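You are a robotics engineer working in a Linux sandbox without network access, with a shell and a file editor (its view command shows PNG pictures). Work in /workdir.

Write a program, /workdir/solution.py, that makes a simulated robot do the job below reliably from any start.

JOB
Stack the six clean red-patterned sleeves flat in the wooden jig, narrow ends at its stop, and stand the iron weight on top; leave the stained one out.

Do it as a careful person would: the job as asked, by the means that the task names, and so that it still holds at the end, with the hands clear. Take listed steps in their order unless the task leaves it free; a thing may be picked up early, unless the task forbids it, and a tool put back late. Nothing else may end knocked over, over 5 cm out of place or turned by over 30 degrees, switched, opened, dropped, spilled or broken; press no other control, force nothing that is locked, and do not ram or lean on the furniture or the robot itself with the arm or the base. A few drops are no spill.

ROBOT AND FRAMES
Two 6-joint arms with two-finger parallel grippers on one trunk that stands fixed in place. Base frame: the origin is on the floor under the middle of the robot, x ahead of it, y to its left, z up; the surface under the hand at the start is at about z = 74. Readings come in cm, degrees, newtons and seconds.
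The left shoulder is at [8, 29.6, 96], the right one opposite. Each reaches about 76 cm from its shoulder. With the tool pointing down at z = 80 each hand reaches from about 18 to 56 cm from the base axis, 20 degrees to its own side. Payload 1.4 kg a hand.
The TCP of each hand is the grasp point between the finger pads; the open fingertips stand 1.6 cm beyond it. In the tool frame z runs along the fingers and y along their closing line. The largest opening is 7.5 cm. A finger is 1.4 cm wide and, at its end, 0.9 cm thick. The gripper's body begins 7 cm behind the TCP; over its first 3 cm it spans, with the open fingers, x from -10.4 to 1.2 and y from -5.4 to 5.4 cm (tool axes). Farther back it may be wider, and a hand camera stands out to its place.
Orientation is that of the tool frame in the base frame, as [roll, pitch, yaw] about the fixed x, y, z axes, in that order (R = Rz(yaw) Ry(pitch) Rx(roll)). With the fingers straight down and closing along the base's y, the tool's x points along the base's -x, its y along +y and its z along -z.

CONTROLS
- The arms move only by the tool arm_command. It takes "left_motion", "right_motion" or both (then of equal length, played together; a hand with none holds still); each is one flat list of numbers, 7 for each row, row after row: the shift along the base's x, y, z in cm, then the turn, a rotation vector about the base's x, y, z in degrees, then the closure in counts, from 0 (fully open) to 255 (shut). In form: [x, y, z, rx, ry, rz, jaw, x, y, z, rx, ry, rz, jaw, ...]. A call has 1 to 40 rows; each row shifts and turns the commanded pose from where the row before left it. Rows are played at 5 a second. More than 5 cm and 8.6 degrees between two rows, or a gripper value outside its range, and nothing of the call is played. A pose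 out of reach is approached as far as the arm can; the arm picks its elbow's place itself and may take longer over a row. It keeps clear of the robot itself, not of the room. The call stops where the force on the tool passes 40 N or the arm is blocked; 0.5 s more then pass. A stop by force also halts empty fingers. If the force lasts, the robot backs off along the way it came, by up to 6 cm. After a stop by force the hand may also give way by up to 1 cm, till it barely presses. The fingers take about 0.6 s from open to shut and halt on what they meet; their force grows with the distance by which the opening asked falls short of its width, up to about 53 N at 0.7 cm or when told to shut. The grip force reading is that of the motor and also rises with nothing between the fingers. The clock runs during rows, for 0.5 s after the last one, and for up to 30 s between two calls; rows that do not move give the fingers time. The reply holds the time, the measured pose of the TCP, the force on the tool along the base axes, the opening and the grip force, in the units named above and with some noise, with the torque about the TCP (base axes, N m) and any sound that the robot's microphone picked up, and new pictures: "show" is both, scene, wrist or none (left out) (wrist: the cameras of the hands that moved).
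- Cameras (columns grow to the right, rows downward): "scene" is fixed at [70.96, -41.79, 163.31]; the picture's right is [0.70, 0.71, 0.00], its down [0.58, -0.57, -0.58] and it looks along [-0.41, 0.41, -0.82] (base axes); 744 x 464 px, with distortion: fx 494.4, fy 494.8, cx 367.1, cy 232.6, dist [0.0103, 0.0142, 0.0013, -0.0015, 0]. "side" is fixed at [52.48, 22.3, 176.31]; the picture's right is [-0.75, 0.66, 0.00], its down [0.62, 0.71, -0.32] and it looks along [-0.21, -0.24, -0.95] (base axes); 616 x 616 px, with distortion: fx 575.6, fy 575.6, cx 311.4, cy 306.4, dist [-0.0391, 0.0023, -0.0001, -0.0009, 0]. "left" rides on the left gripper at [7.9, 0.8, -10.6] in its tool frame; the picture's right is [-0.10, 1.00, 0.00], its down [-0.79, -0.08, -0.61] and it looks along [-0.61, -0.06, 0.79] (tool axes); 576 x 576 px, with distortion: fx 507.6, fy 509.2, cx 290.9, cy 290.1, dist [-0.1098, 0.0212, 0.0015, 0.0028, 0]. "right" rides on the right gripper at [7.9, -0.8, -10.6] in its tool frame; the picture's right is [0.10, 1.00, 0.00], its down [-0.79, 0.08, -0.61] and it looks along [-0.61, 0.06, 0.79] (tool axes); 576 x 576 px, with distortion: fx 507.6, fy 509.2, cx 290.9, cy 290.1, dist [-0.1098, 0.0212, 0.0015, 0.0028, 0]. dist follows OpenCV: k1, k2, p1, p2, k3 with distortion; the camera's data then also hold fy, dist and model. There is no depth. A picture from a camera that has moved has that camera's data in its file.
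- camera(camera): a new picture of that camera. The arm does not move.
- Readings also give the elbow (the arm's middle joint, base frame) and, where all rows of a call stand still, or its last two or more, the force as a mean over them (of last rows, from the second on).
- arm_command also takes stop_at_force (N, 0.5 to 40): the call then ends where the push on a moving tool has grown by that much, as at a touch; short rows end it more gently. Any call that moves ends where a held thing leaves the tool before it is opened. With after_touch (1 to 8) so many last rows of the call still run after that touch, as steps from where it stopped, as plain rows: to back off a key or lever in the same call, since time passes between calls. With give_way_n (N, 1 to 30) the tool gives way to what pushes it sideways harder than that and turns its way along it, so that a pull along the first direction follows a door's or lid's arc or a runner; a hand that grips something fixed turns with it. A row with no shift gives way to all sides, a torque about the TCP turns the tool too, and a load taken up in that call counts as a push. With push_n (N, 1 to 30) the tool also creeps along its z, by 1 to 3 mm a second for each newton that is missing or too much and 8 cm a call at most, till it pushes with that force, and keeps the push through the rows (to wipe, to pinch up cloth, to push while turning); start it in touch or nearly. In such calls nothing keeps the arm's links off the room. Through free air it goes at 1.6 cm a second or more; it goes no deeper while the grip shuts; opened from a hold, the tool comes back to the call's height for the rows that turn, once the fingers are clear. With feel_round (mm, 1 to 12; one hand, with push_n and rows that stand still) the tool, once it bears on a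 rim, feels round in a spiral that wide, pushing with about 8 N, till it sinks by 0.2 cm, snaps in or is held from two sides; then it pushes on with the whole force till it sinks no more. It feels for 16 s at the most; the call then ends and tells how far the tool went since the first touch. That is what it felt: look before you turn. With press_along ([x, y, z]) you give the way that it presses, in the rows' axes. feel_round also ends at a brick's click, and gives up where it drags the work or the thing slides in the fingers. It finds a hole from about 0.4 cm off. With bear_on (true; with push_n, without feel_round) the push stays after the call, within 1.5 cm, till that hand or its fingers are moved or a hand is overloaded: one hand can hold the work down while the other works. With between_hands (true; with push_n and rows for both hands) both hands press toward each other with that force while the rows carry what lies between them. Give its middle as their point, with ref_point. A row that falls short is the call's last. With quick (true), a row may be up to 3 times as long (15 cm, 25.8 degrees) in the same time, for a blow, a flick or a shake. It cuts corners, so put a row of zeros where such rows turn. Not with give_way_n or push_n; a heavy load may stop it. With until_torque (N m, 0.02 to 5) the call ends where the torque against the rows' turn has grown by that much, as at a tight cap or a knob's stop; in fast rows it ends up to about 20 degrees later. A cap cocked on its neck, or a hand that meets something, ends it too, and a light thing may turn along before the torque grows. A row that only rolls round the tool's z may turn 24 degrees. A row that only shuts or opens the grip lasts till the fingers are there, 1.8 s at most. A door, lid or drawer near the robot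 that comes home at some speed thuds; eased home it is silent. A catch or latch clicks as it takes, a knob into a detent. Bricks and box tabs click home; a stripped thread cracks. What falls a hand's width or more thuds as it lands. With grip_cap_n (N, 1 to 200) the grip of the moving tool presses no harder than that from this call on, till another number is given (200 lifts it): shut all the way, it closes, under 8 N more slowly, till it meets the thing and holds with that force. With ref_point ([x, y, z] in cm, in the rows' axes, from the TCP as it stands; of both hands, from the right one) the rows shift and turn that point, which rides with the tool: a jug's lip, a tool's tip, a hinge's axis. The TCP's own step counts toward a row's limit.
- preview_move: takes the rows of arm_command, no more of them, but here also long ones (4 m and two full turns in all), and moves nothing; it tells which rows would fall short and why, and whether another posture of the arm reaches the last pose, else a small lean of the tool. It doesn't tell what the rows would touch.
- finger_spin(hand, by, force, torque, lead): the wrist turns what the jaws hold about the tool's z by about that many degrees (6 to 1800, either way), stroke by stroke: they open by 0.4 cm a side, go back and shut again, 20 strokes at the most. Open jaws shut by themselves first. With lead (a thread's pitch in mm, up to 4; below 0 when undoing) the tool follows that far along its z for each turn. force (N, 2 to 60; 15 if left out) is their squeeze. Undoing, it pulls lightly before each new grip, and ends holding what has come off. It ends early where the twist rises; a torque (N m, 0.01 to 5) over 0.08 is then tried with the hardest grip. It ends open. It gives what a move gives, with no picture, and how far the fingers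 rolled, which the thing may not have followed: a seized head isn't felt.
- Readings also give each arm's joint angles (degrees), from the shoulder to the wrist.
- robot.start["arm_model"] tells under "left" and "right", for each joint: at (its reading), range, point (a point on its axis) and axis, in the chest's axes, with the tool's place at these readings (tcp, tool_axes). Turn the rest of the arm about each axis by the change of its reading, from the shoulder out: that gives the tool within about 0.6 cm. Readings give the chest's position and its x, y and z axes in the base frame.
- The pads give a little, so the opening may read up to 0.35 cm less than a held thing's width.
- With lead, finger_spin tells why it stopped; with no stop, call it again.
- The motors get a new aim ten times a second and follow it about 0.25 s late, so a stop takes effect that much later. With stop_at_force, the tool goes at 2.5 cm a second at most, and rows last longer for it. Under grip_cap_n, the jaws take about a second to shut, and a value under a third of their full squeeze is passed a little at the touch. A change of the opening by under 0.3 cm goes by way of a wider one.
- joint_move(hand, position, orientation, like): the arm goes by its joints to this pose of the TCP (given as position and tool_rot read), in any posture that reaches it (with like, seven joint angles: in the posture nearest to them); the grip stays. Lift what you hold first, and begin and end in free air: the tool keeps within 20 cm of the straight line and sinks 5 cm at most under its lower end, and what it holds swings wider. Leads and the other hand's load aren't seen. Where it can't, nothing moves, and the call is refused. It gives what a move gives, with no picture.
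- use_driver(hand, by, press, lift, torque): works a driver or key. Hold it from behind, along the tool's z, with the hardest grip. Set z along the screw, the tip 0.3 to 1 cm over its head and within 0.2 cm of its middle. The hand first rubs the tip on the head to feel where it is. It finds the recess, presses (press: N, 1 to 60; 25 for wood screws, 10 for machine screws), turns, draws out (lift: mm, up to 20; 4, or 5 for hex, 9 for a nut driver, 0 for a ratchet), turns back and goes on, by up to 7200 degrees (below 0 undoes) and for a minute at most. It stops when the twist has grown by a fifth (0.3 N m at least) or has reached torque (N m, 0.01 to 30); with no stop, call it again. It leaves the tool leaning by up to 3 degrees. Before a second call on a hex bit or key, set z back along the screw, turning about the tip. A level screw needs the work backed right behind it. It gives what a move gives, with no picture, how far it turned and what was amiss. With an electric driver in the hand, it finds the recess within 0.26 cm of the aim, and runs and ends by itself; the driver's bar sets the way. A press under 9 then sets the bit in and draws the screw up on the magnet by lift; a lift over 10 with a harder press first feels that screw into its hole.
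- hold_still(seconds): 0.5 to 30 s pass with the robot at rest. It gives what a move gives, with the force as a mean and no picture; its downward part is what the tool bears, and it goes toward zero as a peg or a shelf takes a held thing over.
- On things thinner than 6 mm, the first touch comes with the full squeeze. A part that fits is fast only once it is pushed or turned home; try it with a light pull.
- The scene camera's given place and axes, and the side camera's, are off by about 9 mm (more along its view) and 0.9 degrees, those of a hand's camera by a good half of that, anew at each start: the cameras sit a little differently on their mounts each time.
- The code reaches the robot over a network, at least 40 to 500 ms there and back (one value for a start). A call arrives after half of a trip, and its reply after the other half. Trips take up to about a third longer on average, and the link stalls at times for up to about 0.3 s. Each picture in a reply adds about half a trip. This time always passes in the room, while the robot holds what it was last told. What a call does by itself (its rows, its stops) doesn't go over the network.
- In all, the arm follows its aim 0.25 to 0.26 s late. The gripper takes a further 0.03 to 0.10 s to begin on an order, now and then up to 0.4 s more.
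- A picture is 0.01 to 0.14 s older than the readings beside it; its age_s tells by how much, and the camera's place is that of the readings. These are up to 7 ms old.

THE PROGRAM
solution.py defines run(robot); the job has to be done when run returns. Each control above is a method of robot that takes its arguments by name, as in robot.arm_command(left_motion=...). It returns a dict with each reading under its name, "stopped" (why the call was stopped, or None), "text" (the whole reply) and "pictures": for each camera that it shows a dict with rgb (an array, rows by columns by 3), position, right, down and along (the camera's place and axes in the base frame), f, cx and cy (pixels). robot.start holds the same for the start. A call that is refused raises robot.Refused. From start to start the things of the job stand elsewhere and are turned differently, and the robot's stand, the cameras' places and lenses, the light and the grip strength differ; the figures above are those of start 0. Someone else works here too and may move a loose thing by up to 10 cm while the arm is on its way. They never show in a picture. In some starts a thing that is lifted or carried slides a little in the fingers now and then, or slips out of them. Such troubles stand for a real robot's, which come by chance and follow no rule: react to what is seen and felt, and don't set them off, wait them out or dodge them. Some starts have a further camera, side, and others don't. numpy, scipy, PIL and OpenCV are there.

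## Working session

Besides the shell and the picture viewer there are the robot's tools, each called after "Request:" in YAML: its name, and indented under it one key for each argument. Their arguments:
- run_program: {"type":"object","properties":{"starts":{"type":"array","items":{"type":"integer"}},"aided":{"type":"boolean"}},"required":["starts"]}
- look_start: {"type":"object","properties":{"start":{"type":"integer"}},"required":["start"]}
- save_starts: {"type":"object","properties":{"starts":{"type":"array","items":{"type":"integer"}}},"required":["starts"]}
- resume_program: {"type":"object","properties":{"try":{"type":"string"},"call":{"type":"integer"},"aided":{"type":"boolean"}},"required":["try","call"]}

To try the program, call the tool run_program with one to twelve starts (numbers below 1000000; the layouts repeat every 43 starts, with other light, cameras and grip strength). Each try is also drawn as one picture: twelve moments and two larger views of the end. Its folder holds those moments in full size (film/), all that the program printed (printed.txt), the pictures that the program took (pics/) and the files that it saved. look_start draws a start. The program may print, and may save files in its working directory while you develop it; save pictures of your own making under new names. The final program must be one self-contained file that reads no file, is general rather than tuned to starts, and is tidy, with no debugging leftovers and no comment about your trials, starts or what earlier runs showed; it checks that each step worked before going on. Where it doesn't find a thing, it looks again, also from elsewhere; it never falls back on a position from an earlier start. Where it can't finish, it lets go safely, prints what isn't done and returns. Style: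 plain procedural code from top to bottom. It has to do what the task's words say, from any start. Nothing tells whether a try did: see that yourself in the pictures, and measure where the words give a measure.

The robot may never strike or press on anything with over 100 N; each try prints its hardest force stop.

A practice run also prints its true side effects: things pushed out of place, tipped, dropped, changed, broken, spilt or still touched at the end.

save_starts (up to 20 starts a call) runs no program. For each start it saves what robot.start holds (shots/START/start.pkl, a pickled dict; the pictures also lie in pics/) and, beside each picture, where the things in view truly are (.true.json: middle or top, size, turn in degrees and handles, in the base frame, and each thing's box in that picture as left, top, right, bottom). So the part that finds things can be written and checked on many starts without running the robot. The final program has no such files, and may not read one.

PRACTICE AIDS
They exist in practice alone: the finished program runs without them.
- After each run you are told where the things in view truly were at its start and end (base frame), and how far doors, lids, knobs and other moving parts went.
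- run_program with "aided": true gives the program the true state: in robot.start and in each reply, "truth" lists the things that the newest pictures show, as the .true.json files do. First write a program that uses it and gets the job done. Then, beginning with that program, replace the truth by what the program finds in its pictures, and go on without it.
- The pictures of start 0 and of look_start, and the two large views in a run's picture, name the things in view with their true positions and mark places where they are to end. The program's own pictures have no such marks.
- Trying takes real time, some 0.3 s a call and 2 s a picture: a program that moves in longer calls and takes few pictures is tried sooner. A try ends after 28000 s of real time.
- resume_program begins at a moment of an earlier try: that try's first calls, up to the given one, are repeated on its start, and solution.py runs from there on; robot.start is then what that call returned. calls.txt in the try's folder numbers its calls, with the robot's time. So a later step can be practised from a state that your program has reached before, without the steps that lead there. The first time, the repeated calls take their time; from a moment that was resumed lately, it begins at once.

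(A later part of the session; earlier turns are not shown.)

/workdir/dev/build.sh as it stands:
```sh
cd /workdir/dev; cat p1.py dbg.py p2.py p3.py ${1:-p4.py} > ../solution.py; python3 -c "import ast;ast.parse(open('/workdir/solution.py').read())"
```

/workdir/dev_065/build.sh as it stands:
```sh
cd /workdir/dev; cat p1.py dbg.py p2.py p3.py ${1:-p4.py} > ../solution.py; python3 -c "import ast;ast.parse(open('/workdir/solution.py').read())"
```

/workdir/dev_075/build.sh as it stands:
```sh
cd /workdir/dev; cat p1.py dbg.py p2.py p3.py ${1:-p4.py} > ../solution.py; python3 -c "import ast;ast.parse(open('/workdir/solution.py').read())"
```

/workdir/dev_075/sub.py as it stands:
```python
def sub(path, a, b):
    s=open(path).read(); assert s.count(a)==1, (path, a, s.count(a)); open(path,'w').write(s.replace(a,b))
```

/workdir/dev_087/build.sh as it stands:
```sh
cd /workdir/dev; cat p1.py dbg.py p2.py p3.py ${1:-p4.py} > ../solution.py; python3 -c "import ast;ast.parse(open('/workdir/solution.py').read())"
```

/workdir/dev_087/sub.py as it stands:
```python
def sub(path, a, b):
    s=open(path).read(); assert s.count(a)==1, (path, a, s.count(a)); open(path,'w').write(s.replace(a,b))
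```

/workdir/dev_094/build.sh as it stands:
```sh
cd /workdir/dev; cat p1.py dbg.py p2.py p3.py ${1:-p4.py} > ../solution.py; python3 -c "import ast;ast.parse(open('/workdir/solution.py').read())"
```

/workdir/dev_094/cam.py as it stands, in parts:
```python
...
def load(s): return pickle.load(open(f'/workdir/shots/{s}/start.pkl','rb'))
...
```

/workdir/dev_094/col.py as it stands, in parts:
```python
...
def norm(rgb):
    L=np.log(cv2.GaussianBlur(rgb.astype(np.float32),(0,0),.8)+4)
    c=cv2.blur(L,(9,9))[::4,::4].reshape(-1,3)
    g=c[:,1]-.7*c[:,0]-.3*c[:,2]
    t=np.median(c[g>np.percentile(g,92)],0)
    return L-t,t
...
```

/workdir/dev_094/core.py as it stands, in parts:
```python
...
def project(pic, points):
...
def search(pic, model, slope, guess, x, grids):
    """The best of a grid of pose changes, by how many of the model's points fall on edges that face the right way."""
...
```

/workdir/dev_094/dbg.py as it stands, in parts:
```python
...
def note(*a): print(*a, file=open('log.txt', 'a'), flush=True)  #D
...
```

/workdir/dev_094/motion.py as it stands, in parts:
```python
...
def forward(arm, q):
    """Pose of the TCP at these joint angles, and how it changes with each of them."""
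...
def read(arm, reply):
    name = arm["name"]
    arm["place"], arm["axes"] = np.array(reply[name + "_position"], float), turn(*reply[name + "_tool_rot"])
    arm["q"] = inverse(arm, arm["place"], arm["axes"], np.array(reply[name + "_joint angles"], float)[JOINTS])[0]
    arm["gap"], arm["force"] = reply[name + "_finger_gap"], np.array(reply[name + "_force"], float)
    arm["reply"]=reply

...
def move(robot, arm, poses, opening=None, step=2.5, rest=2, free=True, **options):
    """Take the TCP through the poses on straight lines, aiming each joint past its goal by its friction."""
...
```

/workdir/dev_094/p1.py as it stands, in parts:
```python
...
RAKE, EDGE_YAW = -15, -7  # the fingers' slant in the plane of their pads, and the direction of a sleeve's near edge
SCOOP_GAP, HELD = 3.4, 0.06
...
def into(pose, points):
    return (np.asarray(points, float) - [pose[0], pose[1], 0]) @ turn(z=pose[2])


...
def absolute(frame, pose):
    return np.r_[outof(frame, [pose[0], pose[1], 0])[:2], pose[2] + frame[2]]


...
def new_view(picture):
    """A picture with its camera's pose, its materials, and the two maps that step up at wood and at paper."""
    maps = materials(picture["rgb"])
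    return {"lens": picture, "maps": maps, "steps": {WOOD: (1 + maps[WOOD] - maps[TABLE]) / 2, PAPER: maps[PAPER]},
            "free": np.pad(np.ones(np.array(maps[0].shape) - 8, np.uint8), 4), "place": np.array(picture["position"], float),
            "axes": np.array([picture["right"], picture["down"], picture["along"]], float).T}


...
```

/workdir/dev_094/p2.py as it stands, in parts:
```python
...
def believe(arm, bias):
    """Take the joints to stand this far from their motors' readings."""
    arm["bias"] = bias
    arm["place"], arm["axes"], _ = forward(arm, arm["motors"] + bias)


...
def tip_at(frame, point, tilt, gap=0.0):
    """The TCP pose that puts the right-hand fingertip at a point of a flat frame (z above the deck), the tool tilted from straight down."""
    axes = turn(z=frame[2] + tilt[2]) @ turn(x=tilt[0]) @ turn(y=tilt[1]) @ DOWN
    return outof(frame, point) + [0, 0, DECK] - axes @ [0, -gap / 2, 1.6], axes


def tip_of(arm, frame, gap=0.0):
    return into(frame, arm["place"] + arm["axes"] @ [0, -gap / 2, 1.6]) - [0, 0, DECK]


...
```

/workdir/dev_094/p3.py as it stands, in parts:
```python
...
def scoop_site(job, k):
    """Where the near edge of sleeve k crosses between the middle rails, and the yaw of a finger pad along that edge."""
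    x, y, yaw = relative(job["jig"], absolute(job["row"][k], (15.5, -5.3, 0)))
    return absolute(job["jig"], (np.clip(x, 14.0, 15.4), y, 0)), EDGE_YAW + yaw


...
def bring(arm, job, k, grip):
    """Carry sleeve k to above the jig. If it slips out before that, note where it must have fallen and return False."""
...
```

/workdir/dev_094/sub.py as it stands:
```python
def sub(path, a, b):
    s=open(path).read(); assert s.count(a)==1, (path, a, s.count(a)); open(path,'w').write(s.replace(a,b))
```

```bash
cd /workdir; head -24 runs/094_start142/calls.txt | cut -c1-120; python3 - <<'EOF'
import glob,re,numpy as np
np.set_printoptions(precision=2,suppress=True,linewidth=200)
num=lambda s:[float(x) for x in re.findall(r'-?\d+\.?\d*(?:e-?\d+)?',s)]
for run in sorted(glob.glob('runs/06[0-2]*')):
    L=open(run+'/log.txt').read()
    for part in L.split('SLEEVE ')[1:]:
        m=re.search(r'HELD low (.*)',part)
        if not m: continue
        h=part[:m.start()]; sh=num(re.findall(r'shut (.*)',h)[-1]); tz=num(re.findall(r'touch \[(.*?)\]',h)[-1])[2]
        v=np.array(num(m[1])[1:]).reshape(-1,3)
        print(run[5:],part[0],'touch %.2f dz %.2f y %.2f'%(tz,sh[3]-tz,sh[2]),'tip',v[0][1:],'NF',v[1][1:],'NN',v[2][1:],'WN',v[3][1:],'WF',v[4][1:],'C',v[5][1:])
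EOF
```

```text
1 1.4 s arm_command
2 1.5 s camera
3 6.0 s arm_command
4 8.3 s arm_command
5 10.7 s arm_command
6 12.9 s arm_command
7 15.5 s arm_command
8 16.9 s arm_command
9 18.1 s arm_command
10 19.3 s arm_command
11 20.5 s arm_command
12 21.9 s arm_command
13 24.1 s arm_command
14 25.8 s arm_command
15 27.6 s arm_command
16 28.8 s arm_command
17 30.0 s arm_command
18 32.6 s arm_command
19 33.8 s arm_command
20 35.6 s arm_command
21 37.9 s arm_command
22 40.3 s arm_command
23 42.6 s arm_command
24 45.2 s arm_command
060_start15 0 touch -0.94 dz 2.13 y -2.29 tip [-3.3  2.5] NF [2.6 0.2] NN [-2.9  1.4] WN [-5.7  1.8] WF [6.1 0.2] C [0.1 0.9]
060_start15 1 touch -0.77 dz 1.87 y -2.63 tip [-3.4  2.5] NF [2.7 0.2] NN [-2.8  0.7] WN [-6.3  0.5] WF [5.6 0.2] C [0.  0.8]
060_start15 3 touch -0.81 dz 2.46 y -2.16 tip [-3.4  2.4] NF [-2.2  1.4] NN [-6.   2.7] WN [5.7 0.3] WF [3.2 0.2] C [0.2 1.2]
060_start15 4 touch -0.88 dz 2.19 y -2.16 tip [-3.3  2.5] NF [2.3 0.3] NN [-3.2  1.4] WN [-5.4  1.5] WF [6.5 0.2] C [0.2 1.1]
060_start15 5 touch -0.80 dz 2.12 y -2.31 tip [-3.4  2.5] NF [2.1 0.4] NN [-3.3  1.9] WN [-5.3  1.9] WF [6.5 0.3] C [0.1 1.3]
060_start15 6 touch -0.72 dz 1.73 y -2.58 tip [-3.3  2.9] NF [2.3 0.6] NN [-3.   2.6] WN [-5.9  3.2] WF [5.8 0.4] C [-0.1  1.7]
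060_start16 0 touch -1.07 dz 2.01 y -2.71 tip [-3.2  2.3] NF [1.5 0.2] NN [-3.4  2.8] WN [-5.6  0.4] WF [6.4 0.2] C [0.3 1.7]
060_start16 1 touch -1.21 dz 1.92 y -2.51 tip [-3.2  2.6] NF [2.1 0.2] NN [-2.8  3. ] WN [-6.1  1.5] WF [5.7 0.3] C [-0.1  1.4]
060_start16 3 touch -0.85 dz 1.75 y -2.50 tip [-3.3  2.5] NF [2.7 0.2] NN [-2.8  1.2] WN [-6.4  1.5] WF [5.5 0.3] C [-0.1  1.1]
060_start16 4 touch -0.78 dz 1.73 y -2.61 tip [-3.3  2.5] NF [-2.1  1.7] NN [-6.2  0.6] WN [5.7 0.3] WF [3.3 0.2] C [0.4 1.2]
060_start16 5 touch -1.40 dz 2.05 y -2.36 tip [-3.4  2.5] NF [1.6 0.3] NN [-3.2  3.3] WN [-5.9  0.9] WF [6.1 0.4] C [0.1 1.6]
060_start16 6 touch -1.28 dz 1.97 y -2.40 tip [-3.4  2.5] NF [1.8 0.4] NN [-3.2  2.9] WN [-5.8  1.1] WF [6.1 0.5] C [0.  1.6]
060_start22 0 touch -0.98 dz 2.37 y -2.14 tip [-3.4  2.5] NF [2.2 0.2] NN [-3.2  1.6] WN [-5.5  2.5] WF [6.2 0.2] C [0.  1.2]
060_start22 1 touch -0.81 dz 2.25 y -2.10 tip [-3.5  2.5] NF [2.5 0.2] NN [-2.9  2. ] WN [-6.3  3.1] WF [5.3 0.3] C [-0.3  1.4]
060_start22 3 touch -0.74 dz 2.74 y -1.89 tip [-3.5  2.6] NF [-2.7  1.9] NN [-6.7  3.3] WN [4.8 0.3] WF [2.7 0.2] C [-0.4  1.5]
060_start22 4 touch -0.79 dz 2.27 y -2.11 tip [-3.5  2.5] NF [-2.8  2.2] NN [-6.6  3.5] WN [4.9 0.4] WF [2.4 0.3] C [-0.5  1.6]
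060_start22 5 touch -0.89 dz 1.83 y -2.60 tip [-3.4  2.7] NF [2.1 0.5] NN [-3.2  2.5] WN [-6.  4.] WF [5.4 0.4] C [-0.4  1.8]
060_start22 6 touch -0.80 dz 2.17 y -2.11 tip [-3.4  2.5] NF [2.5 0.6] NN [-2.9  2.3] WN [-6.1  3.6] WF [5.4 0.5] C [-0.3  1.6]
061_start15 0 touch -0.90 dz 2.16 y -2.25 tip [-3.4  2.6] NF [2.4 0.2] NN [-3.   1.6] WN [-5.8  2.4] WF [6.  0.2] C [-0.1  1.1]
061_start15 1 touch -1.02 dz 1.91 y -2.45 tip [-3.3  2.8] NF [1.7 0.5] NN [-3.6  2.4] WN [-5.6  2.9] WF [6.1 0.3] C [-0.4  1.3]
061_start15 3 touch -0.76 dz 2.24 y -2.16 tip [-3.4  2.6] NF [-2.5  1.4] NN [-6.6  1.6] WN [5.3 0.3] WF [2.9 0.2] C [-0.1  1.1]
061_start15 4 touch -1.02 dz 2.02 y -2.18 tip [-3.2  2.8] NF [1.5 0.7] NN [-3.7  2.5] WN [-4.7  2.9] WF [6.9 0.2] C [0.  1.4]
061_start15 5 touch -0.93 dz 1.60 y -2.68 tip [-3.4  3. ] NF [-2.4  1.8] NN [-6.1  3.4] WN [5.5 0.4] WF [2.9 0.3] C [0.  1.5]
061_start15 6 touch -0.96 dz 1.98 y -2.32 tip [-3.4  2.6] NF [2.2 0.5] NN [-3.2  1.8] WN [-5.1  2.1] WF [6.6 0.4] C [0.2 1.2]
062_start12 0 touch -0.22 dz 2.19 y -2.35 tip [-3.4  2.5] NF [2.3 0.2] NN [-3.3  0.9] WN [-5.3  0.2] WF [6.5 0.6] C [0.3 1.3]
062_start12 1 touch -0.30 dz 2.25 y -2.28 tip [-3.4  2.5] NF [1.7 0.2] NN [-3.2  3. ] WN [-6.   2.3] WF [5.8 0.3] C [-0.2  1.6]
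062_start12 3 touch -0.34 dz 2.38 y -2.10 tip [-3.4  2.5] NF [2.7 0.2] NN [-2.7  1.7] WN [-6.1  2.7] WF [5.6 0.3] C [-0.1  1.3]
062_start12 4 touch -0.37 dz 1.90 y -2.27 tip [-3.5  2.6] NF [2.6 0.3] NN [-2.7  1.8] WN [-6.5  2.3] WF [5.3 0.4] C [-0.2  1.2]
062_start12 5 touch -0.35 dz 2.23 y -2.23 tip [-3.5  2.6] NF [2.2 0.4] NN [-3.2  1.7] WN [-5.9  2.1] WF [5.9 0.4] C [-0.2  1.2]
062_start12 6 touch -0.35 dz 1.98 y -2.45 tip [-3.4  2.6] NF [2.4 0.4] NN [-3.   1.8] WN [-5.6  2.6] WF [6.1 0.4] C [0.  1.3]
062_start13 0 touch -0.31 dz 2.22 y -2.06 tip [-3.4  2.5] NF [2.4 0.2] NN [-3.   1.9] WN [-5.9  2.4] WF [5.8 0.2] C [-0.1  1.3]
062_start13 1 touch -0.36 dz 2.34 y -2.09 tip [-3.4  2.7] NF [2.1 0.2] NN [-3.2  2.1] WN [-6.2  3.1] WF [5.4 0.2] C [-0.4  1.5]
062_start13 3 touch -0.40 dz 2.52 y -1.96 tip [-3.5  2.4] NF [2.6 0.2] NN [-2.8  1.4] WN [-6.5  2.7] WF [5.2 0.3] C [-0.3  1.3]
062_start13 4 touch -0.31 dz 2.59 y -2.06 tip [-3.4  2.7] NF [-2.7  2.2] NN [-6.4  3.5] WN [5.1 0.3] WF [2.6 0.3] C [-0.4  1.6]
062_start13 5 touch -0.38 dz 2.57 y -1.73 tip [-3.4  2.4] NF [2.7 0.3] NN [-2.8  1.5] WN [-6.2  2.4] WF [5.5 0.4] C [-0.1  1.4]
062_start13 6 touch -0.36 dz 2.30 y -2.17 tip [-3.5  2.6] NF [1.9 0.5] NN [-3.4  2.3] WN [-5.8  3.1] WF [5.8 0.4] C [-0.4  1.6]
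062_start19 0 touch -1.31 dz 2.32 y -2.15 tip [-3.3  2.4] NF [2.4 0.2] NN [-3.1  1.3] WN [-5.4  1.5] WF [6.5 0.2] C [0.2 1. ]
062_start19 1 touch -1.26 dz 2.12 y -2.31 tip [-3.5  2.5] NF [2.  0.2] NN [-3.3  2.1] WN [-5.9  2.1] WF [5.9 0.3] C [-0.2  1.3]
062_start19 3 touch -0.93 dz 2.15 y -2.30 tip [-3.4  2.6] NF [1.5 0.3] NN [-3.2  3.3] WN [-5.8  1.9] WF [6.1 0.3] C [0.  1.8]
062_start19 4 touch -0.86 dz 1.94 y -2.32 tip [-3.4  2.6] NF [2.4 0.3] NN [-2.9  1.9] WN [-6.1  2.5] WF [5.7 0.3] C [-0.2  1.3]
062_start19 5 touch -1.06 dz 2.30 y -2.23 tip [-3.5  2.5] NF [2.1 0.3] NN [-3.2  2.1] WN [-6.   1.7] WF [5.8 0.4] C [-0.2  1.5]
062_start19 6 touch -1.05 dz 2.15 y -2.25 tip [-3.6  2.7] NF [1.7 0.5] NN [-3.6  2.3] WN [-5.7  3.3] WF [5.9 0.4] C [-0.4  1.6]
062_start3 0 touch -0.50 dz 2.08 y -2.62 tip [-3.5  2.6] NF [-2.4  1.5] NN [-6.4  2.1] WN [5.3 0.2] WF [3.  0.2] C [0.1 1.5]
062_start3 1 touch -0.33 dz 2.33 y -2.21 tip [-3.4  2.5] NF [1.8 0.5] NN [-3.5  2.2] WN [-5.4  1.1] WF [6.5 0.2] C [0.  1.2]
062_start3 3 touch -0.49 dz 2.31 y -2.41 tip [-3.3  2.6] NF [2.  0.2] NN [-2.9  3. ] WN [-6.   1.8] WF [5.8 0.3] C [0.1 1.7]
062_start3 4 touch -0.46 dz 1.91 y -2.63 tip [-3.5  2.6] NF [1.2 0.3] NN [-3.1  3.8] WN [-6.1  1.8] WF [5.8 0.3] C [-0.1  1.9]
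062_start3 5 touch -0.49 dz 2.48 y -2.06 tip [-3.5  2.8] NF [2.8 0.3] NN [-2.6  1.8] WN [-6.   3.4] WF [5.6 0.4] C [-0.1  1.4]
062_start3 6 touch -0.48 dz 2.16 y -2.13 tip [-3.5  2.8] NF [1.9 0.5] NN [-3.5  2.1] WN [-5.5  3. ] WF [6.1 0.4] C [-0.2  1.6]
```

```bash
cd /workdir; cat > dev/p4_lay2.py <<'EOF'


def shot(arm, job, tag):
    rep = arm['robot'].camera(camera='scene'); a = rep['pictures']['scene']['rgb'][..., ::-1]
    u, v = project(new_view(rep['pictures']['scene']), arm['place']).astype(int)
    a = cv2.resize(cv2.copyMakeBorder(a, 200, 200, 200, 200, 0)[v + 200 - 70:v + 200 + 90, u + 200 - 80:u + 200 + 80], (330, 330), interpolation=cv2.INTER_CUBIC)
    b = cv2.resize(arm['robot'].camera(camera='right')['pictures']['right']['rgb'][:380, 60:440, ::-1], (330, 330))
    SHOTS.append(np.vstack([a, b])); cv2.putText(SHOTS[-1], tag, (3, 14), 0, 0.5, (255, 0, 0), 1); cv2.imwrite('shots.jpg', np.hstack(SHOTS))
    ts = {tuple(t['centre']): t for t in rep['truth'] if 'sleeve' in t['name'] and t['name'][0] == 'r'}.values()
    tip = arm['place'] + [0, 4, 0]
    t = min(ts, key=lambda t: np.linalg.norm((t['centre'] - tip)[:2]) - 5 * t['top_z'])
    J = V['J']; c = (into(J, t['corners']) - [0, 0, 75]).round(1)
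    note('   CORN', tag, 'tip', tip_of(arm, job['jig']).round(1), 'C', (into(J, t['centre']) - [0, 0, 75]).round(1), 'top %.1f' % (t['top_z'] - 75), *sorted(c, key=lambda p: (p[0] > c[:, 0].mean(), p[1])))


SHOTS, V = [], dict(dx=0, dy=0, dz=0, yaw=0, k=0, begin='lay', shut=(2.1, 1.0, 52), look=())
def run(robot):
    import pickle
    V.update(eval(open('/workdir/dev/variant.txt').read())); note('VARIANT', open('/workdir/dev/variant.txt').read().strip())
    arm, job = pickle.load(open('/workdir/runs/' + V['dump'], 'rb')); k = V['k']
    arm["robot"] = robot
    arm['reply']['pictures'] = {}
    job['row'][k] = absolute(job['jig'], V['pose'])
    believe(arm, np.array(V.get('bias', arm['bias'])))
    arm['opening'] = SCOOP_GAP if V['begin'] == 'shut' else 0
    read(arm, robot.start)
    arm["aim"] = forward(arm, arm["motors"])[:2]
    see = lambda tag: shot(arm, job, tag) if tag in V['look'] else None
    grip = V['grip']
    if V['begin'] == 'shut':
        site, yaw = scoop_site(job, k); y, z, tilt = V['shut']; flat = (tilt, RAKE, yaw)
        see('slid')
        move(arm, [tip_at(site, (0, y, V['table'] + z), flat, SCOOP_GAP)], step=1.2, rest=0); see('flat')
        move(arm, [], 0, rest=4); see('shut')
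        move(arm, [tip_at(site, p, flat) for p in ((0, 2.5, 4), (0, 0, 10))], step=2, rest=0)
    if V['begin'] != 'out':
        see('up')
        bring(arm, job, k, grip); see('above')
        way = V.get('way', [(4, -3, 8.5, 72), (2.5, -5, 5.5, 67), (1.0, -4.0, 3.4, 63), (-0.4, -3.5, 2.5, 61), (-0.4, -6.8, 2.5, 61), (-0.4, -7.5, 5, 61)])
        way = [tip_at(job["jig"], (grip + x + V['dx'], y + V['dy'], z + V['dz']), (tilt, RAKE, EDGE_YAW + V['yaw'])) for x, y, z, tilt in way]
        if 'way1' in V['look']:
            move(arm, way[:2], step=1.5); see('way1'); move(arm, way[2:3], step=1.5)
        else:
            move(arm, way[:3], step=1.5)
        see('way2')
        move(arm, way[3:4], step=0.8); see('way3')
        move(arm, [], 2, rest=3); see('open')
        move(arm, way[4:], step=1.2, rest=2)
    shot(arm, job, 'out')
EOF
echo "dict(dump='094_start142/d03.pkl', J=(30.1,-9.6,0), pose=(-0.2,16.55,-0.98), grip=15.5, table=-0.45, begin='out')" > dev/variant.txt; sh dev/build.sh p4_lay2.py
```

```text
(no output)
```

Request:
resume_program:
  try: "094_start142"
  call: 21
  aided: true

```text
start 142: the program ran to its end; ended at 38 s after 2 calls; force stops 1, the hardest at 40 N; side effects: none; picture: runs/095_start142/film.png
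truly, at the start (base frame, cm): red-patterned sleeve middle [43.4, 49.2, 75.0]; red-patterned sleeve middle [43.7, 41.9, 75.0]; red-patterned sleeve middle [44.0, 35.1, 75.0]; red-patterned sleeve middle [43.4, 27.9, 75.0]; red-patterned sleeve middle [44.0, 14.0, 75.0]; red-patterned sleeve middle [43.4, 6.9, 75.0]; round iron weight middle [64.6, 9.7, 76.3], turned 29.0 degrees; steel printing frame middle [36.0, -44.5, 74.9], turned -90.0 degrees; red locking key middle [33.5, -27.0, 75.0], turned -83.0 degrees; red locking key middle [41.5, -27.0, 75.0], turned -98.0 degrees; letter r block middle [52.8, -38.0, 75.2], turned -96.0 degrees; stained red-patterned sleeve middle [43.7, 21.2, 75.0]; spit picture block middle [52.8, -31.5, 75.2], turned -2.0 degrees; letter a block middle [52.8, -25.0, 75.2], turned -87.0 degrees; yellow spacing bar middle [38.5, -62.0, 74.6], turned 2.0 degrees; letter a block middle [60.5, -36.1, 75.2], turned 88.0 degrees
truly, at the end (base frame, cm): red-patterned sleeve middle [43.4, 49.2, 75.0]; red-patterned sleeve middle [43.7, 41.9, 75.0]; red-patterned sleeve middle [44.0, 35.1, 75.0]; red-patterned sleeve middle [43.4, 27.9, 75.0]; red-patterned sleeve middle [44.2, 14.1, 75.0]; red-patterned sleeve middle [47.8, -8.4, 75.8]; round iron weight middle [64.6, 9.7, 76.3], turned 29.0 degrees; red locking key middle [41.5, -27.0, 75.0], turned -98.0 degrees; letter a block middle [52.8, -25.0, 75.2], turned -87.0 degrees; red locking key middle [33.5, -27.0, 75.0], turned -83.0 degrees; spit picture block middle [52.8, -31.5, 75.2], turned -2.0 degrees; letter m block middle [60.5, -25.0, 75.2], turned -94.0 degrees; letter o block middle [60.5, -30.5, 75.2], turned -85.0 degrees; letter r block middle [52.8, -38.0, 75.2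], turned -96.0 degrees; letter a block middle [60.5, -36.1, 75.2], turned 88.0 degrees; steel printing frame middle [36.0, -44.5, 74.9], turned -90.0 degrees
```

```bash
cd /workdir; ls runs/095_start142; cat runs/095_start142/calls.txt | cut -c1-150 | tail -14; cat runs/095_start142/log.txt; grep -il "grip_cap" runs/*/solution.py | sed 's#runs/##; s#_start.*##' | sort -u | tr '\n' ' '; echo; grep -h -B1 "stopped in row" runs/0[6-9]*/log.txt | grep " mv " | grep -v "^  mv l" | grep stopped | awk '{print $2,$4,$(NF-34),$(NF-33)}' | head -0; for f in runs/0[6-9]*/log.txt; do grep -h "  mv .*stopped in row" $f | sed "s#^#$(echo $f | cut -d/ -f2) #" | cut -c1-140; done
```

```text
calls.txt
film
film.png
log.txt
pics
printed.txt
shots.jpg
solution.py
10 19.3 s arm_command
11 20.5 s arm_command
12 21.9 s arm_command
13 24.1 s arm_command
14 25.7 s arm_command
15 27.5 s arm_command
16 28.7 s arm_command
17 29.9 s arm_command
18 32.5 s arm_command
19 33.7 s arm_command
20 35.1 s arm_command
21 37.3 s arm_command
22 37.4 s camera
23 37.6 s camera
VARIANT dict(dump='094_start142/d03.pkl', J=(30.1,-9.6,0), pose=(-0.2,16.55,-0.98), grip=15.5, table=-0.45, begin='out')
   CORN out tip [16.2 -5.6  1.9] C [17.7  1.2  0.8] top 3.4 [ 3.9 -0.4  2.2] [4.6 5.  3.4] [30.1 -6.   0.2] [31.3  6.   0.1]

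060_start15   mv r t 503.4 err [-0.64 -0.46 -1.48] [-0.99  2.09 -0.01] F [ 0.1  0.4 -0.6] gap 0.01 stopped in row 7 (right hand): the held t
060_start15   mv r t 528.1 err [-0.21 -0.12 -0.41] [-0.3   0.52  0.  ] F [1.2 0.8 0.2] gap 0.01 stopped in row 7 (right hand): the held thin
060_start15   mv r t 570.9 err [0.09 0.13 0.06] [ 0.2  -0.23  0.1 ] F [-0.4 -0.6 -0.4] gap 0.01 stopped in row 1 (right hand): the held thin
063_start13   mv l t 75.1 err [ 10.88 -20.43  -1.76] [ -7.63 -24.7  -22.38] F [-3.5  2.1 -0.7] gap 6.05 stopped in row 10 (left hand): the f
065_start51   mv r t 24.2 err [-0.39 -1.52 -0.6 ] [-4.38  1.92 -1.97] F [-0.1  1.6 -5.7] gap 3.42 stopped in row 9 (right hand): the force o
065_start51   mv r t 43.2 err [-0.55 -1.43 -0.62] [-5.37  2.06 -1.22] F [ 0.   2.4 -5. ] gap 3.45 stopped in row 9 (right hand): the force o
065_start51   mv l t 445.6 err [  6.06  -1.79 -10.04] [  3.37  -8.26 -22.51] F [ 0.5 -0.7 -1.2] gap 0.0 stopped in row 4 (left hand): the fo
065_start51   mv r t 616.9 err [ 0.11 -0.14 -3.69] [-0.32 -0.1  -0.16] F [ 1.5  0.8 -4.4] gap 0.0 stopped in row 3 (right hand): the force o
065_start51   mv r t 619.9 err [ 0.03 -0.05 -3.64] [-0.32  0.26 -0.02] F [-0.1  0.2 -1.9] gap 0.0 stopped in row 4 (right hand): the force o
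065_start51   mv r t 621.4 err [ -2.24  21.36 -19.24] [ 4.32 -7.24 55.51] F [ 1.2  1.4 -4. ] gap 0.0 stopped in row 4 (right hand): the forc
065_start51   mv r t 624.3 err [ -2.28  21.38 -19.19] [ 4.46 -7.05 55.52] F [ 0.2  0.2 -2.8] gap 0.0 stopped in row 4 (right hand): the forc
065_start58   mv l t 302.6 err [0.28 7.23 1.03] [ 7.98 -1.18  2.67] F [-1.7  6.4  2.3] gap 0.02 stopped in row 8 (left hand): the force on t
065_start58   mv l t 305.7 err [ 5.67  0.96 -9.2 ] [ -0.4   -4.03 -20.8 ] F [ 3.1  1.1 -5.5] gap 1.42 stopped in row 6 (left hand): the forc
067_start58   mv l t 313.1 err [ 1.34 -5.42  1.91] [-5.81 -3.22 -1.09] F [-3.3 -0.2  3.2] gap 0.0 stopped in row 7 (left hand): the force on
067_start58   mv l t 320.9 err [0.72 1.06 1.74] [ 2.49 -1.68 -0.08] F [-0.6 -0.2  4.3] gap 0.0 stopped in row 3 (left hand): the force on th
067_start58   mv l t 450.6 err [ 2.93 -8.04  1.86] [-7.31 -4.   -0.65] F [ 0.4 -5.2  2.5] gap 0.01 stopped in row 9 (left hand): the force o
067_start58   mv l t 489.7 err [0.44 5.6  1.82] [ 3.25 -1.83  0.13] F [-1.8  4.8  8.8] gap 0.29 stopped in row 6 (left hand): the force on t
067_start58   mv l t 501.2 err [ 1.92 -3.57 -8.89] [ -1.87  -5.94 -16.22] F [-1.8 -1.3 -5. ] gap 4.05 stopped in row 4 (left hand): the arm 
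067_start58   mv l t 505.3 err [ 1.61 -3.52 -8.73] [ -1.81  -5.11 -14.75] F [ 0.  -1.4 -1.3] gap 7.46 stopped in row 7 (left hand): the forc
070_start72   mv r t 451.6 err [21.53 -1.39  1.86] [  1.81  -3.32 -47.46] F [-7.6  0.2 -0.1] gap 0.02 stopped in row 11 (right hand): the he
072_start55   mv r t 465.0 err [-0.09 -0.08 -0.06] [-0.01  0.31 -0.06] F [0.  0.1 1. ] gap 0.0 stopped in row 1 (right hand): the held thing
072_start63   mv r t 26.0 err [-0.44  2.81 -6.99] [-0.05  0.46  0.61] F [-0.1 -0.4  4.5] gap 0.17 stopped in row 4 (right hand): the force o
072_start86   mv l t 297.4 err [0.52 7.22 0.98] [ 3.59 -0.29 -1.43] F [-0.5  0.9  0.2] gap 0.0 stopped in row 8 (left hand): the force on th
072_start87   mv r t 35.3 err [-0.18  2.5  -6.77] [-0.25  0.48 -0.09] F [-3.8 -0.8  3.3] gap 0.13 stopped in row 4 (right hand): the force o
072_start95   mv r t 500.4 err [-0.09 -0.04 -0.13] [-0.06  0.3  -0.02] F [ 0.   0.  -0.5] gap 0.0 stopped in row 1 (right hand): the held th
075_start102   mv r t 65.3 err [-0.19  2.47 -7.29] [-0.61  0.07  0.47] F [-2.  -1.3  3.8] gap 0.17 stopped in row 4 (right hand): the force 
075_start104   mv l t 409.1 err [ 0.69 -1.9   1.37] [0.13 0.14 0.53] F [ 5.1 -6.   1. ] gap 0.02 stopped in row 3 (left hand): the force on 
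075_start93   mv r t 196.4 err [-0.23  2.24 -5.68] [-0.7   0.56  0.45] F [ 0.8 -0.5  0.1] gap 0.15 stopped in row 5 (right hand): the force 
075_start98   mv r t 418.0 err [ 0.72  0.31 -0.52] [ 0.69 -2.41 -0.33] F [-0.9  0.3  2.4] gap 0.01 stopped in row 2 (right hand): the force 
087_start107   mv r t 433.1 err [-0.02 -0.03 -0.07] [ 0. -0. -0.] F [ 0.7 -0.8 -0.3] gap 0.01 stopped in row 1 (right hand): the held thing 
088_start146   mv r t 339.9 err [ 0.08  2.52 -6.01] [-0.09 -0.22  0.14] F [-1.8 -0.4  3.4] gap 0.17 stopped in row 4 (right hand): the force
088_start153   mv r t 323.0 err [-0.12  2.05 -4.89] [-0.31 -0.54  0.23] F [-2.  -2.1  2.5] gap 0.17 stopped in row 5 (right hand): the force
088_start154   mv r t 113.0 err [10.04 15.07 -7.85] [ 39.14  -5.11 -14.06] F [ 3.   2.6 -4.5] gap 7.47 stopped in row 7 (right hand): the ar
088_start154   mv r t 118.0 err [10.05 15.14 -7.88] [ 39.34  -5.08 -13.95] F [ 2.9  0.3 -0.9] gap 7.47 stopped in row 11 (right hand): the f
088_start154   mv l t 119.9 err [  8.59 -24.48 -22.32] [  0.17  -7.45 -28.6 ] F [ 2.9 -2.8 -1.8] gap 1.08 stopped in row 6 (left hand): the 
088_start154   mv l t 124.2 err [  8.46 -24.67 -22.3 ] [ -0.01  -7.29 -28.92] F [ 0.2  0.3 -2.7] gap 2.57 stopped in row 8 (left hand): the 
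093_start61   mv r t 102.4 err [0.25 0.05 0.19] [ 0.06 -0.3   0.1 ] F [ 0.5 -0.1 -0.9] gap 0.02 stopped in row 7 (right hand): the held thin
093_start61   mv r t 103.3 err [ 0.01 -0.03 -0.02] [-0.09  0.09 -0.06] F [2.8 0.  1. ] gap 0.02 stopped in row 1 (right hand): the held thin
094_start137   mv r t 181.9 err [-0.04 -0.18  0.78] [ 2.52  1.18 -0.3 ] F [-1.2  2.1 -0.5] gap 0.17 stopped in row 10 (right hand): the forc
094_start143   mv r t 63.8 err [ 0.02  1.88 -3.78] [ 0.32 -0.48  0.59] F [-3.1 -3.4  2.8] gap 0.14 stopped in row 6 (right hand): the force 
094_start145   mv r t 63.0 err [-0.37  2.79 -7.17] [-0.18  0.22  0.4 ] F [-0.9  0.   3. ] gap 0.11 stopped in row 4 (right hand): the force 
```

```bash
cd /workdir; python3 - <<'EOF'
import pickle,numpy as np
a,j=pickle.load(open('runs/094_start142/d03.pkl','rb')); print(a['bias'],j['bias at jig'],j['jig'])
EOF
echo "dict(dump='094_start142/d03.pkl', J=(30.1,-9.6,0), pose=(-0.2,16.55,-0.98), grip=15.5, table=-0.45, begin='shut', shut=(2.3,1.6,52), look=('flat','shut','up','way2','way3'))" > dev/variant.txt
```

```text
[ 0.83658131 -1.25250799  2.92328913 -4.85046073  0.91292156 -0.63230186] [ 0.83658131 -1.25250799  2.92328913 -4.85046073  0.91292156 -0.63230186] [29.3708784  -9.52646255  0.5       ]
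```

Request:
resume_program:
  try: "094_start142"
  call: 12
  aided: true

```text
start 142: the program ran to its end; ended at 40 s after 21 calls; force stops 0; side effects: none; picture: runs/096_start142/film.png
truly, at the start (base frame, cm): red-patterned sleeve middle [43.4, 49.2, 75.0]; red-patterned sleeve middle [43.7, 41.9, 75.0]; red-patterned sleeve middle [44.0, 35.1, 75.0]; red-patterned sleeve middle [43.4, 27.9, 75.0]; red-patterned sleeve middle [44.0, 14.0, 75.0]; red-patterned sleeve middle [43.4, 6.9, 75.0]; round iron weight middle [64.6, 9.7, 76.3], turned 29.0 degrees; steel printing frame middle [36.0, -44.5, 74.9], turned -90.0 degrees; red locking key middle [33.5, -27.0, 75.0], turned -83.0 degrees; red locking key middle [41.5, -27.0, 75.0], turned -98.0 degrees; letter r block middle [52.8, -38.0, 75.2], turned -96.0 degrees; stained red-patterned sleeve middle [43.7, 21.2, 75.0]; spit picture block middle [52.8, -31.5, 75.2], turned -2.0 degrees; letter a block middle [52.8, -25.0, 75.2], turned -87.0 degrees; yellow spacing bar middle [38.5, -62.0, 74.6], turned 2.0 degrees; letter a block middle [60.5, -36.1, 75.2], turned 88.0 degrees
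truly, at the end (base frame, cm): red-patterned sleeve middle [43.4, 49.2, 75.0]; red-patterned sleeve middle [43.7, 41.9, 75.0]; red-patterned sleeve middle [44.0, 35.1, 75.0]; red-patterned sleeve middle [43.4, 27.9, 75.0]; red-patterned sleeve middle [44.1, 13.9, 75.0]; red-patterned sleeve middle [43.4, -9.2, 75.2]; round iron weight middle [64.6, 9.7, 76.3], turned 29.0 degrees; red locking key middle [41.5, -27.0, 75.0], turned -98.0 degrees; letter a block middle [52.8, -25.0, 75.2], turned -87.0 degrees; red locking key middle [33.5, -27.0, 75.0], turned -83.0 degrees; spit picture block middle [52.8, -31.5, 75.2], turned -2.0 degrees; letter m block middle [60.5, -25.0, 75.2], turned -94.0 degrees; letter o block middle [60.5, -30.5, 75.2], turned -85.0 degrees; letter r block middle [52.8, -38.0, 75.2], turned -96.0 degrees; letter a block middle [60.5, -36.1, 75.2], turned 88.0 degrees; steel printing frame middle [36.0, -44.5, 74.9], turned -90.0 degrees
```

```bash
cd /workdir; cat runs/096*/log.txt | cut -c1-170; cp runs/096*/shots.jpg dev/a.jpg
```

```text
VARIANT dict(dump='094_start142/d03.pkl', J=(30.1,-9.6,0), pose=(-0.2,16.55,-0.98), grip=15.5, table=-0.45, begin='shut', shut=(2.3,1.6,52), look=('flat','shut','up','way
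  mv r t 24.1 err [-0.11 -0.02 -1.02] [-1.61  1.51 -0.13] F [-0.4  0.7  3.6] gap 3.42 
   CORN flat tip [15.2 14.3  1.4] C [13.5 17.9  0.1] top 0.5 [-0.3 15.5  0. ] [-0.1 21.1  0. ] [26.3 11.5  0.1] [26.7 23.5  0.1]
   CORN shut tip [15.2 14.4  1.6] C [13.4 18.7  0.5] top 1.7 [-0.3 16.1  1.7] [-0.3 21.6  0.5] [26.4 12.7  1. ] [26.5 24.6  0.1]
  mv r t 28.2 err [-0.17  0.32 -1.1 ] [-0.5   0.36 -0.23] F [ 4.6  2.3 -2.4] gap 0.17 
   CORN up tip [15.  11.3  8.9] C [13.1 13.3  4.8] top 9.2 [0.6 8.1 4.6] [ 0.4 11.9  0.5] [26.1  9.3  8.3] [25.7 18.4  0.6]
  mv r t 29.7 err [-0.31 -0.1  -1.73] [-2.21  1.67 -1.41] F [ 0.4 -0.5  2.9] gap 0.17 
  mv r t 30.9 err [-0.04 -0.05 -1.15] [-2.17  0.32 -1.31] F [-7.1 -0.7  3. ] gap 0.17 
  mv r t 33.5 err [-0.42 -0.07 -1.16] [-0.84  0.99 -0.03] F [ 0.7 -1.4  3.3] gap 0.17 
   CORN way2 tip [16.1 -4.1  2.2] C [14.5 -0.3  1. ] top 2.4 [ 0.9 -3.2  1.4] [0.8 2.3 0.2] [27.6 -6.1  1.8] [27.6  5.7  0.2]
  mv r t 35.0 err [-0.41  0.   -0.94] [-0.21  0.94  0.1 ] F [ 4.2 -2.  -4.6] gap 0.17 
   CORN way3 tip [14.7 -3.5  1.6] C [13.1  0.4  0.8] top 2.0 [-0.4 -2.4  0.7] [-0.4  3.2  0.2] [26.2 -5.6  1. ] [26.2  6.3  0.2]
  mv r t 39.4 err [0.69 0.01 0.13] [-0.72 -0.83 -0.19] F [-0.7  2.3 -3.2] gap 2.06 
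   CORN out tip [15.8 -7.5  5.1] C [13.3  0.4  0.2] top 0.3 [-0.4 -2.4  0.2] [-0.4  3.2  0.2] [26.4 -5.6  0.2] [26.4  6.4  0.2]
```

View /workdir/dev/a.jpg

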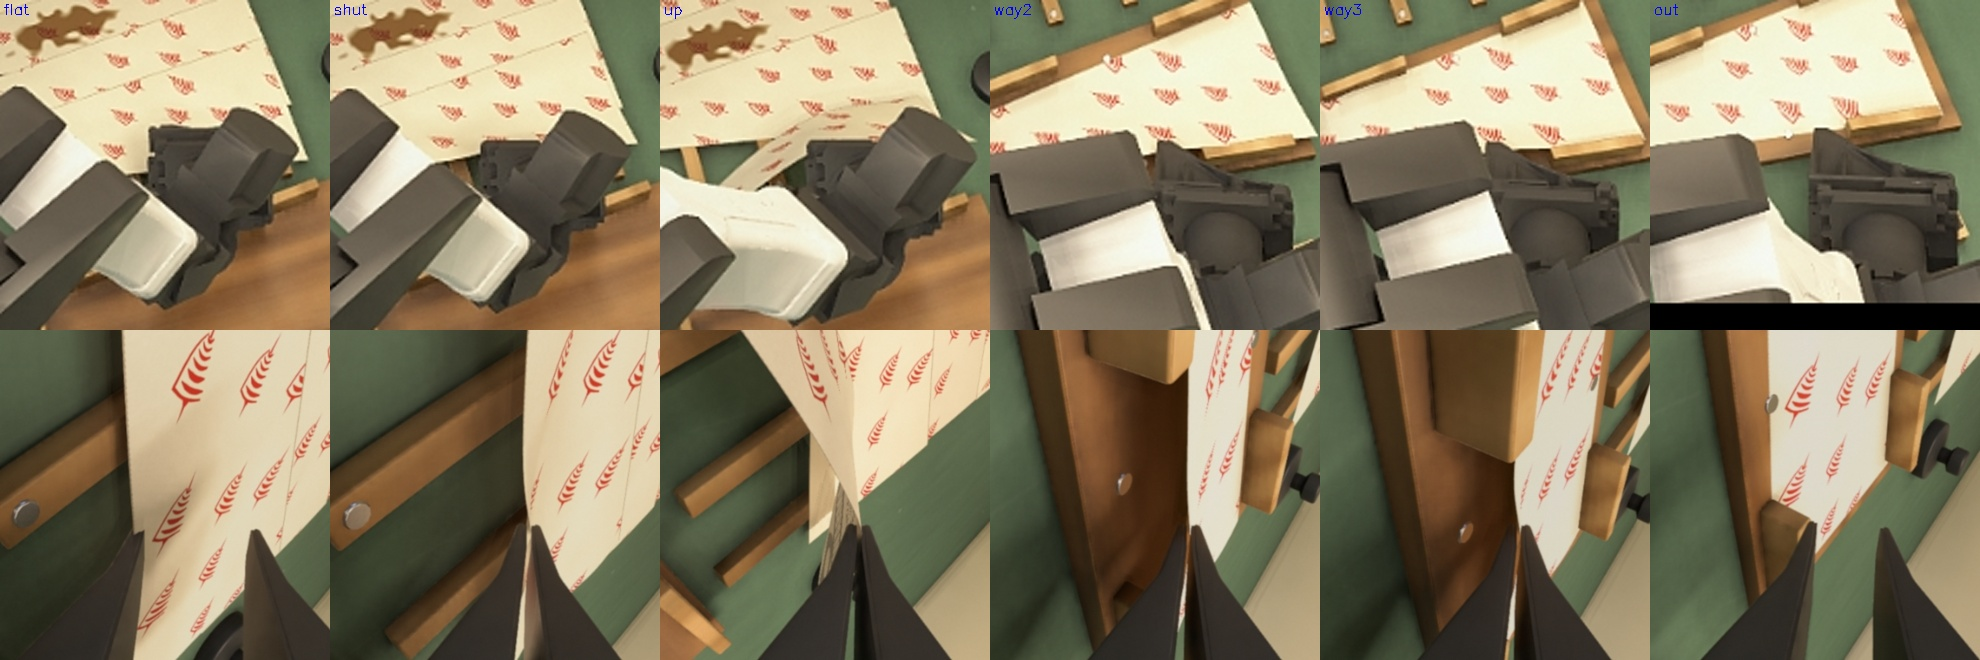

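```bash
cd /workdir; python3 - <<'EOF'
import sys; sys.path.insert(0,'dev')
from sub import sub
sub('dev/p4_lay2.py',"    arm['reply']['pictures'] = {}\n","    arm['reply']['pictures'] = {}\n    arm['lead'] = pickle.load(open('/workdir/runs/' + V['lead'], 'rb'))[0]['lead']\n")
EOF
sh dev/build.sh p4_lay2.py
echo "dict(dump='094_start142/d03.pkl', lead='094_start142/d04.pkl', J=(30.1,-9.6,0), pose=(-0.2,16.55,-0.98), grip=15.5, table=-0.45, begin='shut', shut=(2.3,1.6,52), look=('shut','up','above','way2','way3'))" > dev/variant.txt
```

```text
(no output)
```

Request:
resume_program:
  try: "094_start142"
  call: 12
  aided: true

```text
start 142: the program ran to its end; ended at 40 s after 21 calls; force stops 0; side effects: none; picture: runs/097_start142/film.png
truly, at the start (base frame, cm): red-patterned sleeve middle [43.4, 49.2, 75.0]; red-patterned sleeve middle [43.7, 41.9, 75.0]; red-patterned sleeve middle [44.0, 35.1, 75.0]; red-patterned sleeve middle [43.4, 27.9, 75.0]; red-patterned sleeve middle [44.0, 14.0, 75.0]; red-patterned sleeve middle [43.4, 6.9, 75.0]; round iron weight middle [64.6, 9.7, 76.3], turned 29.0 degrees; steel printing frame middle [36.0, -44.5, 74.9], turned -90.0 degrees; red locking key middle [33.5, -27.0, 75.0], turned -83.0 degrees; red locking key middle [41.5, -27.0, 75.0], turned -98.0 degrees; letter r block middle [52.8, -38.0, 75.2], turned -96.0 degrees; stained red-patterned sleeve middle [43.7, 21.2, 75.0]; spit picture block middle [52.8, -31.5, 75.2], turned -2.0 degrees; letter a block middle [52.8, -25.0, 75.2], turned -87.0 degrees; yellow spacing bar middle [38.5, -62.0, 74.6], turned 2.0 degrees; letter a block middle [60.5, -36.1, 75.2], turned 88.0 degrees
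truly, at the end (base frame, cm): red-patterned sleeve middle [43.4, 49.2, 75.0]; red-patterned sleeve middle [43.7, 41.9, 75.0]; red-patterned sleeve middle [44.0, 35.1, 75.0]; red-patterned sleeve middle [43.4, 27.9, 75.0]; red-patterned sleeve middle [44.1, 13.2, 75.0]; red-patterned sleeve middle [43.5, -9.6, 75.2]; round iron weight middle [64.6, 9.7, 76.3], turned 29.0 degrees; red locking key middle [41.5, -27.0, 75.0], turned -98.0 degrees; letter a block middle [52.8, -25.0, 75.2], turned -87.0 degrees; red locking key middle [33.5, -27.0, 75.0], turned -83.0 degrees; spit picture block middle [52.8, -31.5, 75.2], turned -2.0 degrees; letter m block middle [60.5, -25.0, 75.2], turned -94.0 degrees; letter o block middle [60.5, -30.5, 75.2], turned -85.0 degrees; letter r block middle [52.8, -38.0, 75.2], turned -96.0 degrees; letter a block middle [60.5, -36.1, 75.2], turned 88.0 degrees; steel printing frame middle [36.0, -44.5, 74.9], turned -90.0 degrees
```

```bash
cd /workdir; cat runs/097*/log.txt | cut -c1-170 | tail -n +2; cp runs/097*/shots.jpg dev/a.jpg
```

```text
  mv r t 24.1 err [-0.22  0.11 -0.99] [-1.95  1.42 -0.08] F [-0.1  1.   3. ] gap 3.42 
   CORN shut tip [15.1 14.7  1.8] C [13.7 18.9  0.6] top 2.0 [-0.1 17.2  1. ] [ 0.3 22.7  0. ] [26.3 12.   1.6] [27.2 23.7  0.1]
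  mv r t 27.9 err [ 0.    0.52 -0.36] [-0.24 -0.46 -0.39] F [ 4.1  3.3 -2.5] gap 0.11 
   CORN up tip [15.2 11.5  9.6] C [13.9 13.6  5.7] top 10.3 [1.5 9.2 4.1] [ 1.7 13.4  0.4] [25.9  7.7  8.9] [26.8 17.2  1.8]
  mv r t 29.4 err [-0.27 -0.   -1.26] [-2.29  1.39 -1.52] F [1.2 0.5 2.7] gap 0.11 
  mv r t 30.6 err [-0.35  0.05 -1.17] [-2.36  0.93 -1.31] F [-2.2 -1.2  2.3] gap 0.11 
   CORN above tip [19.2  0.5 11.8] C [18.1  3.4  8.3] top 12.2 [ 5.7 -0.6  5.2] [6.1 4.2 2.4] [30.1 -2.8 10.5] [31.   8.5  6.5]
  mv r t 33.6 err [-0.3   0.24 -0.79] [-0.81  0.98 -0.04] F [ 0.5 -1.3  3.6] gap 0.11 
   CORN way2 tip [16.2 -3.8  2.6] C [15.   0.   1.2] top 2.8 [ 1.2 -1.8  1.6] [1.5 3.6 0.2] [27.7 -6.7  2.7] [28.5  5.   0.2]
  mv r t 35.1 err [-0.28  0.31 -0.49] [-0.34  0.47  0.09] F [ 4.2 -1.6 -4.5] gap 0.11 
   CORN way3 tip [14.8 -3.2  2. ] C [13.5  0.4  0.7] top 3.1 [-0.2 -2.1  0.6] [-0.1  3.5  0.2] [26.4 -5.5  3.1] [26.8  6.1  0.2]
  mv r t 39.4 err [-0.05  0.03 -0.35] [-0.9  -0.34  0.29] F [-0.8  2.3 -3.3] gap 2.06 
   CORN out tip [15.  -7.5  4.6] C [13.4  0.   0.2] top 0.3 [-0.4 -2.5  0.2] [-0.2  3.1  0.2] [26.4 -6.3  0.2] [26.6  5.7  0.2]
```

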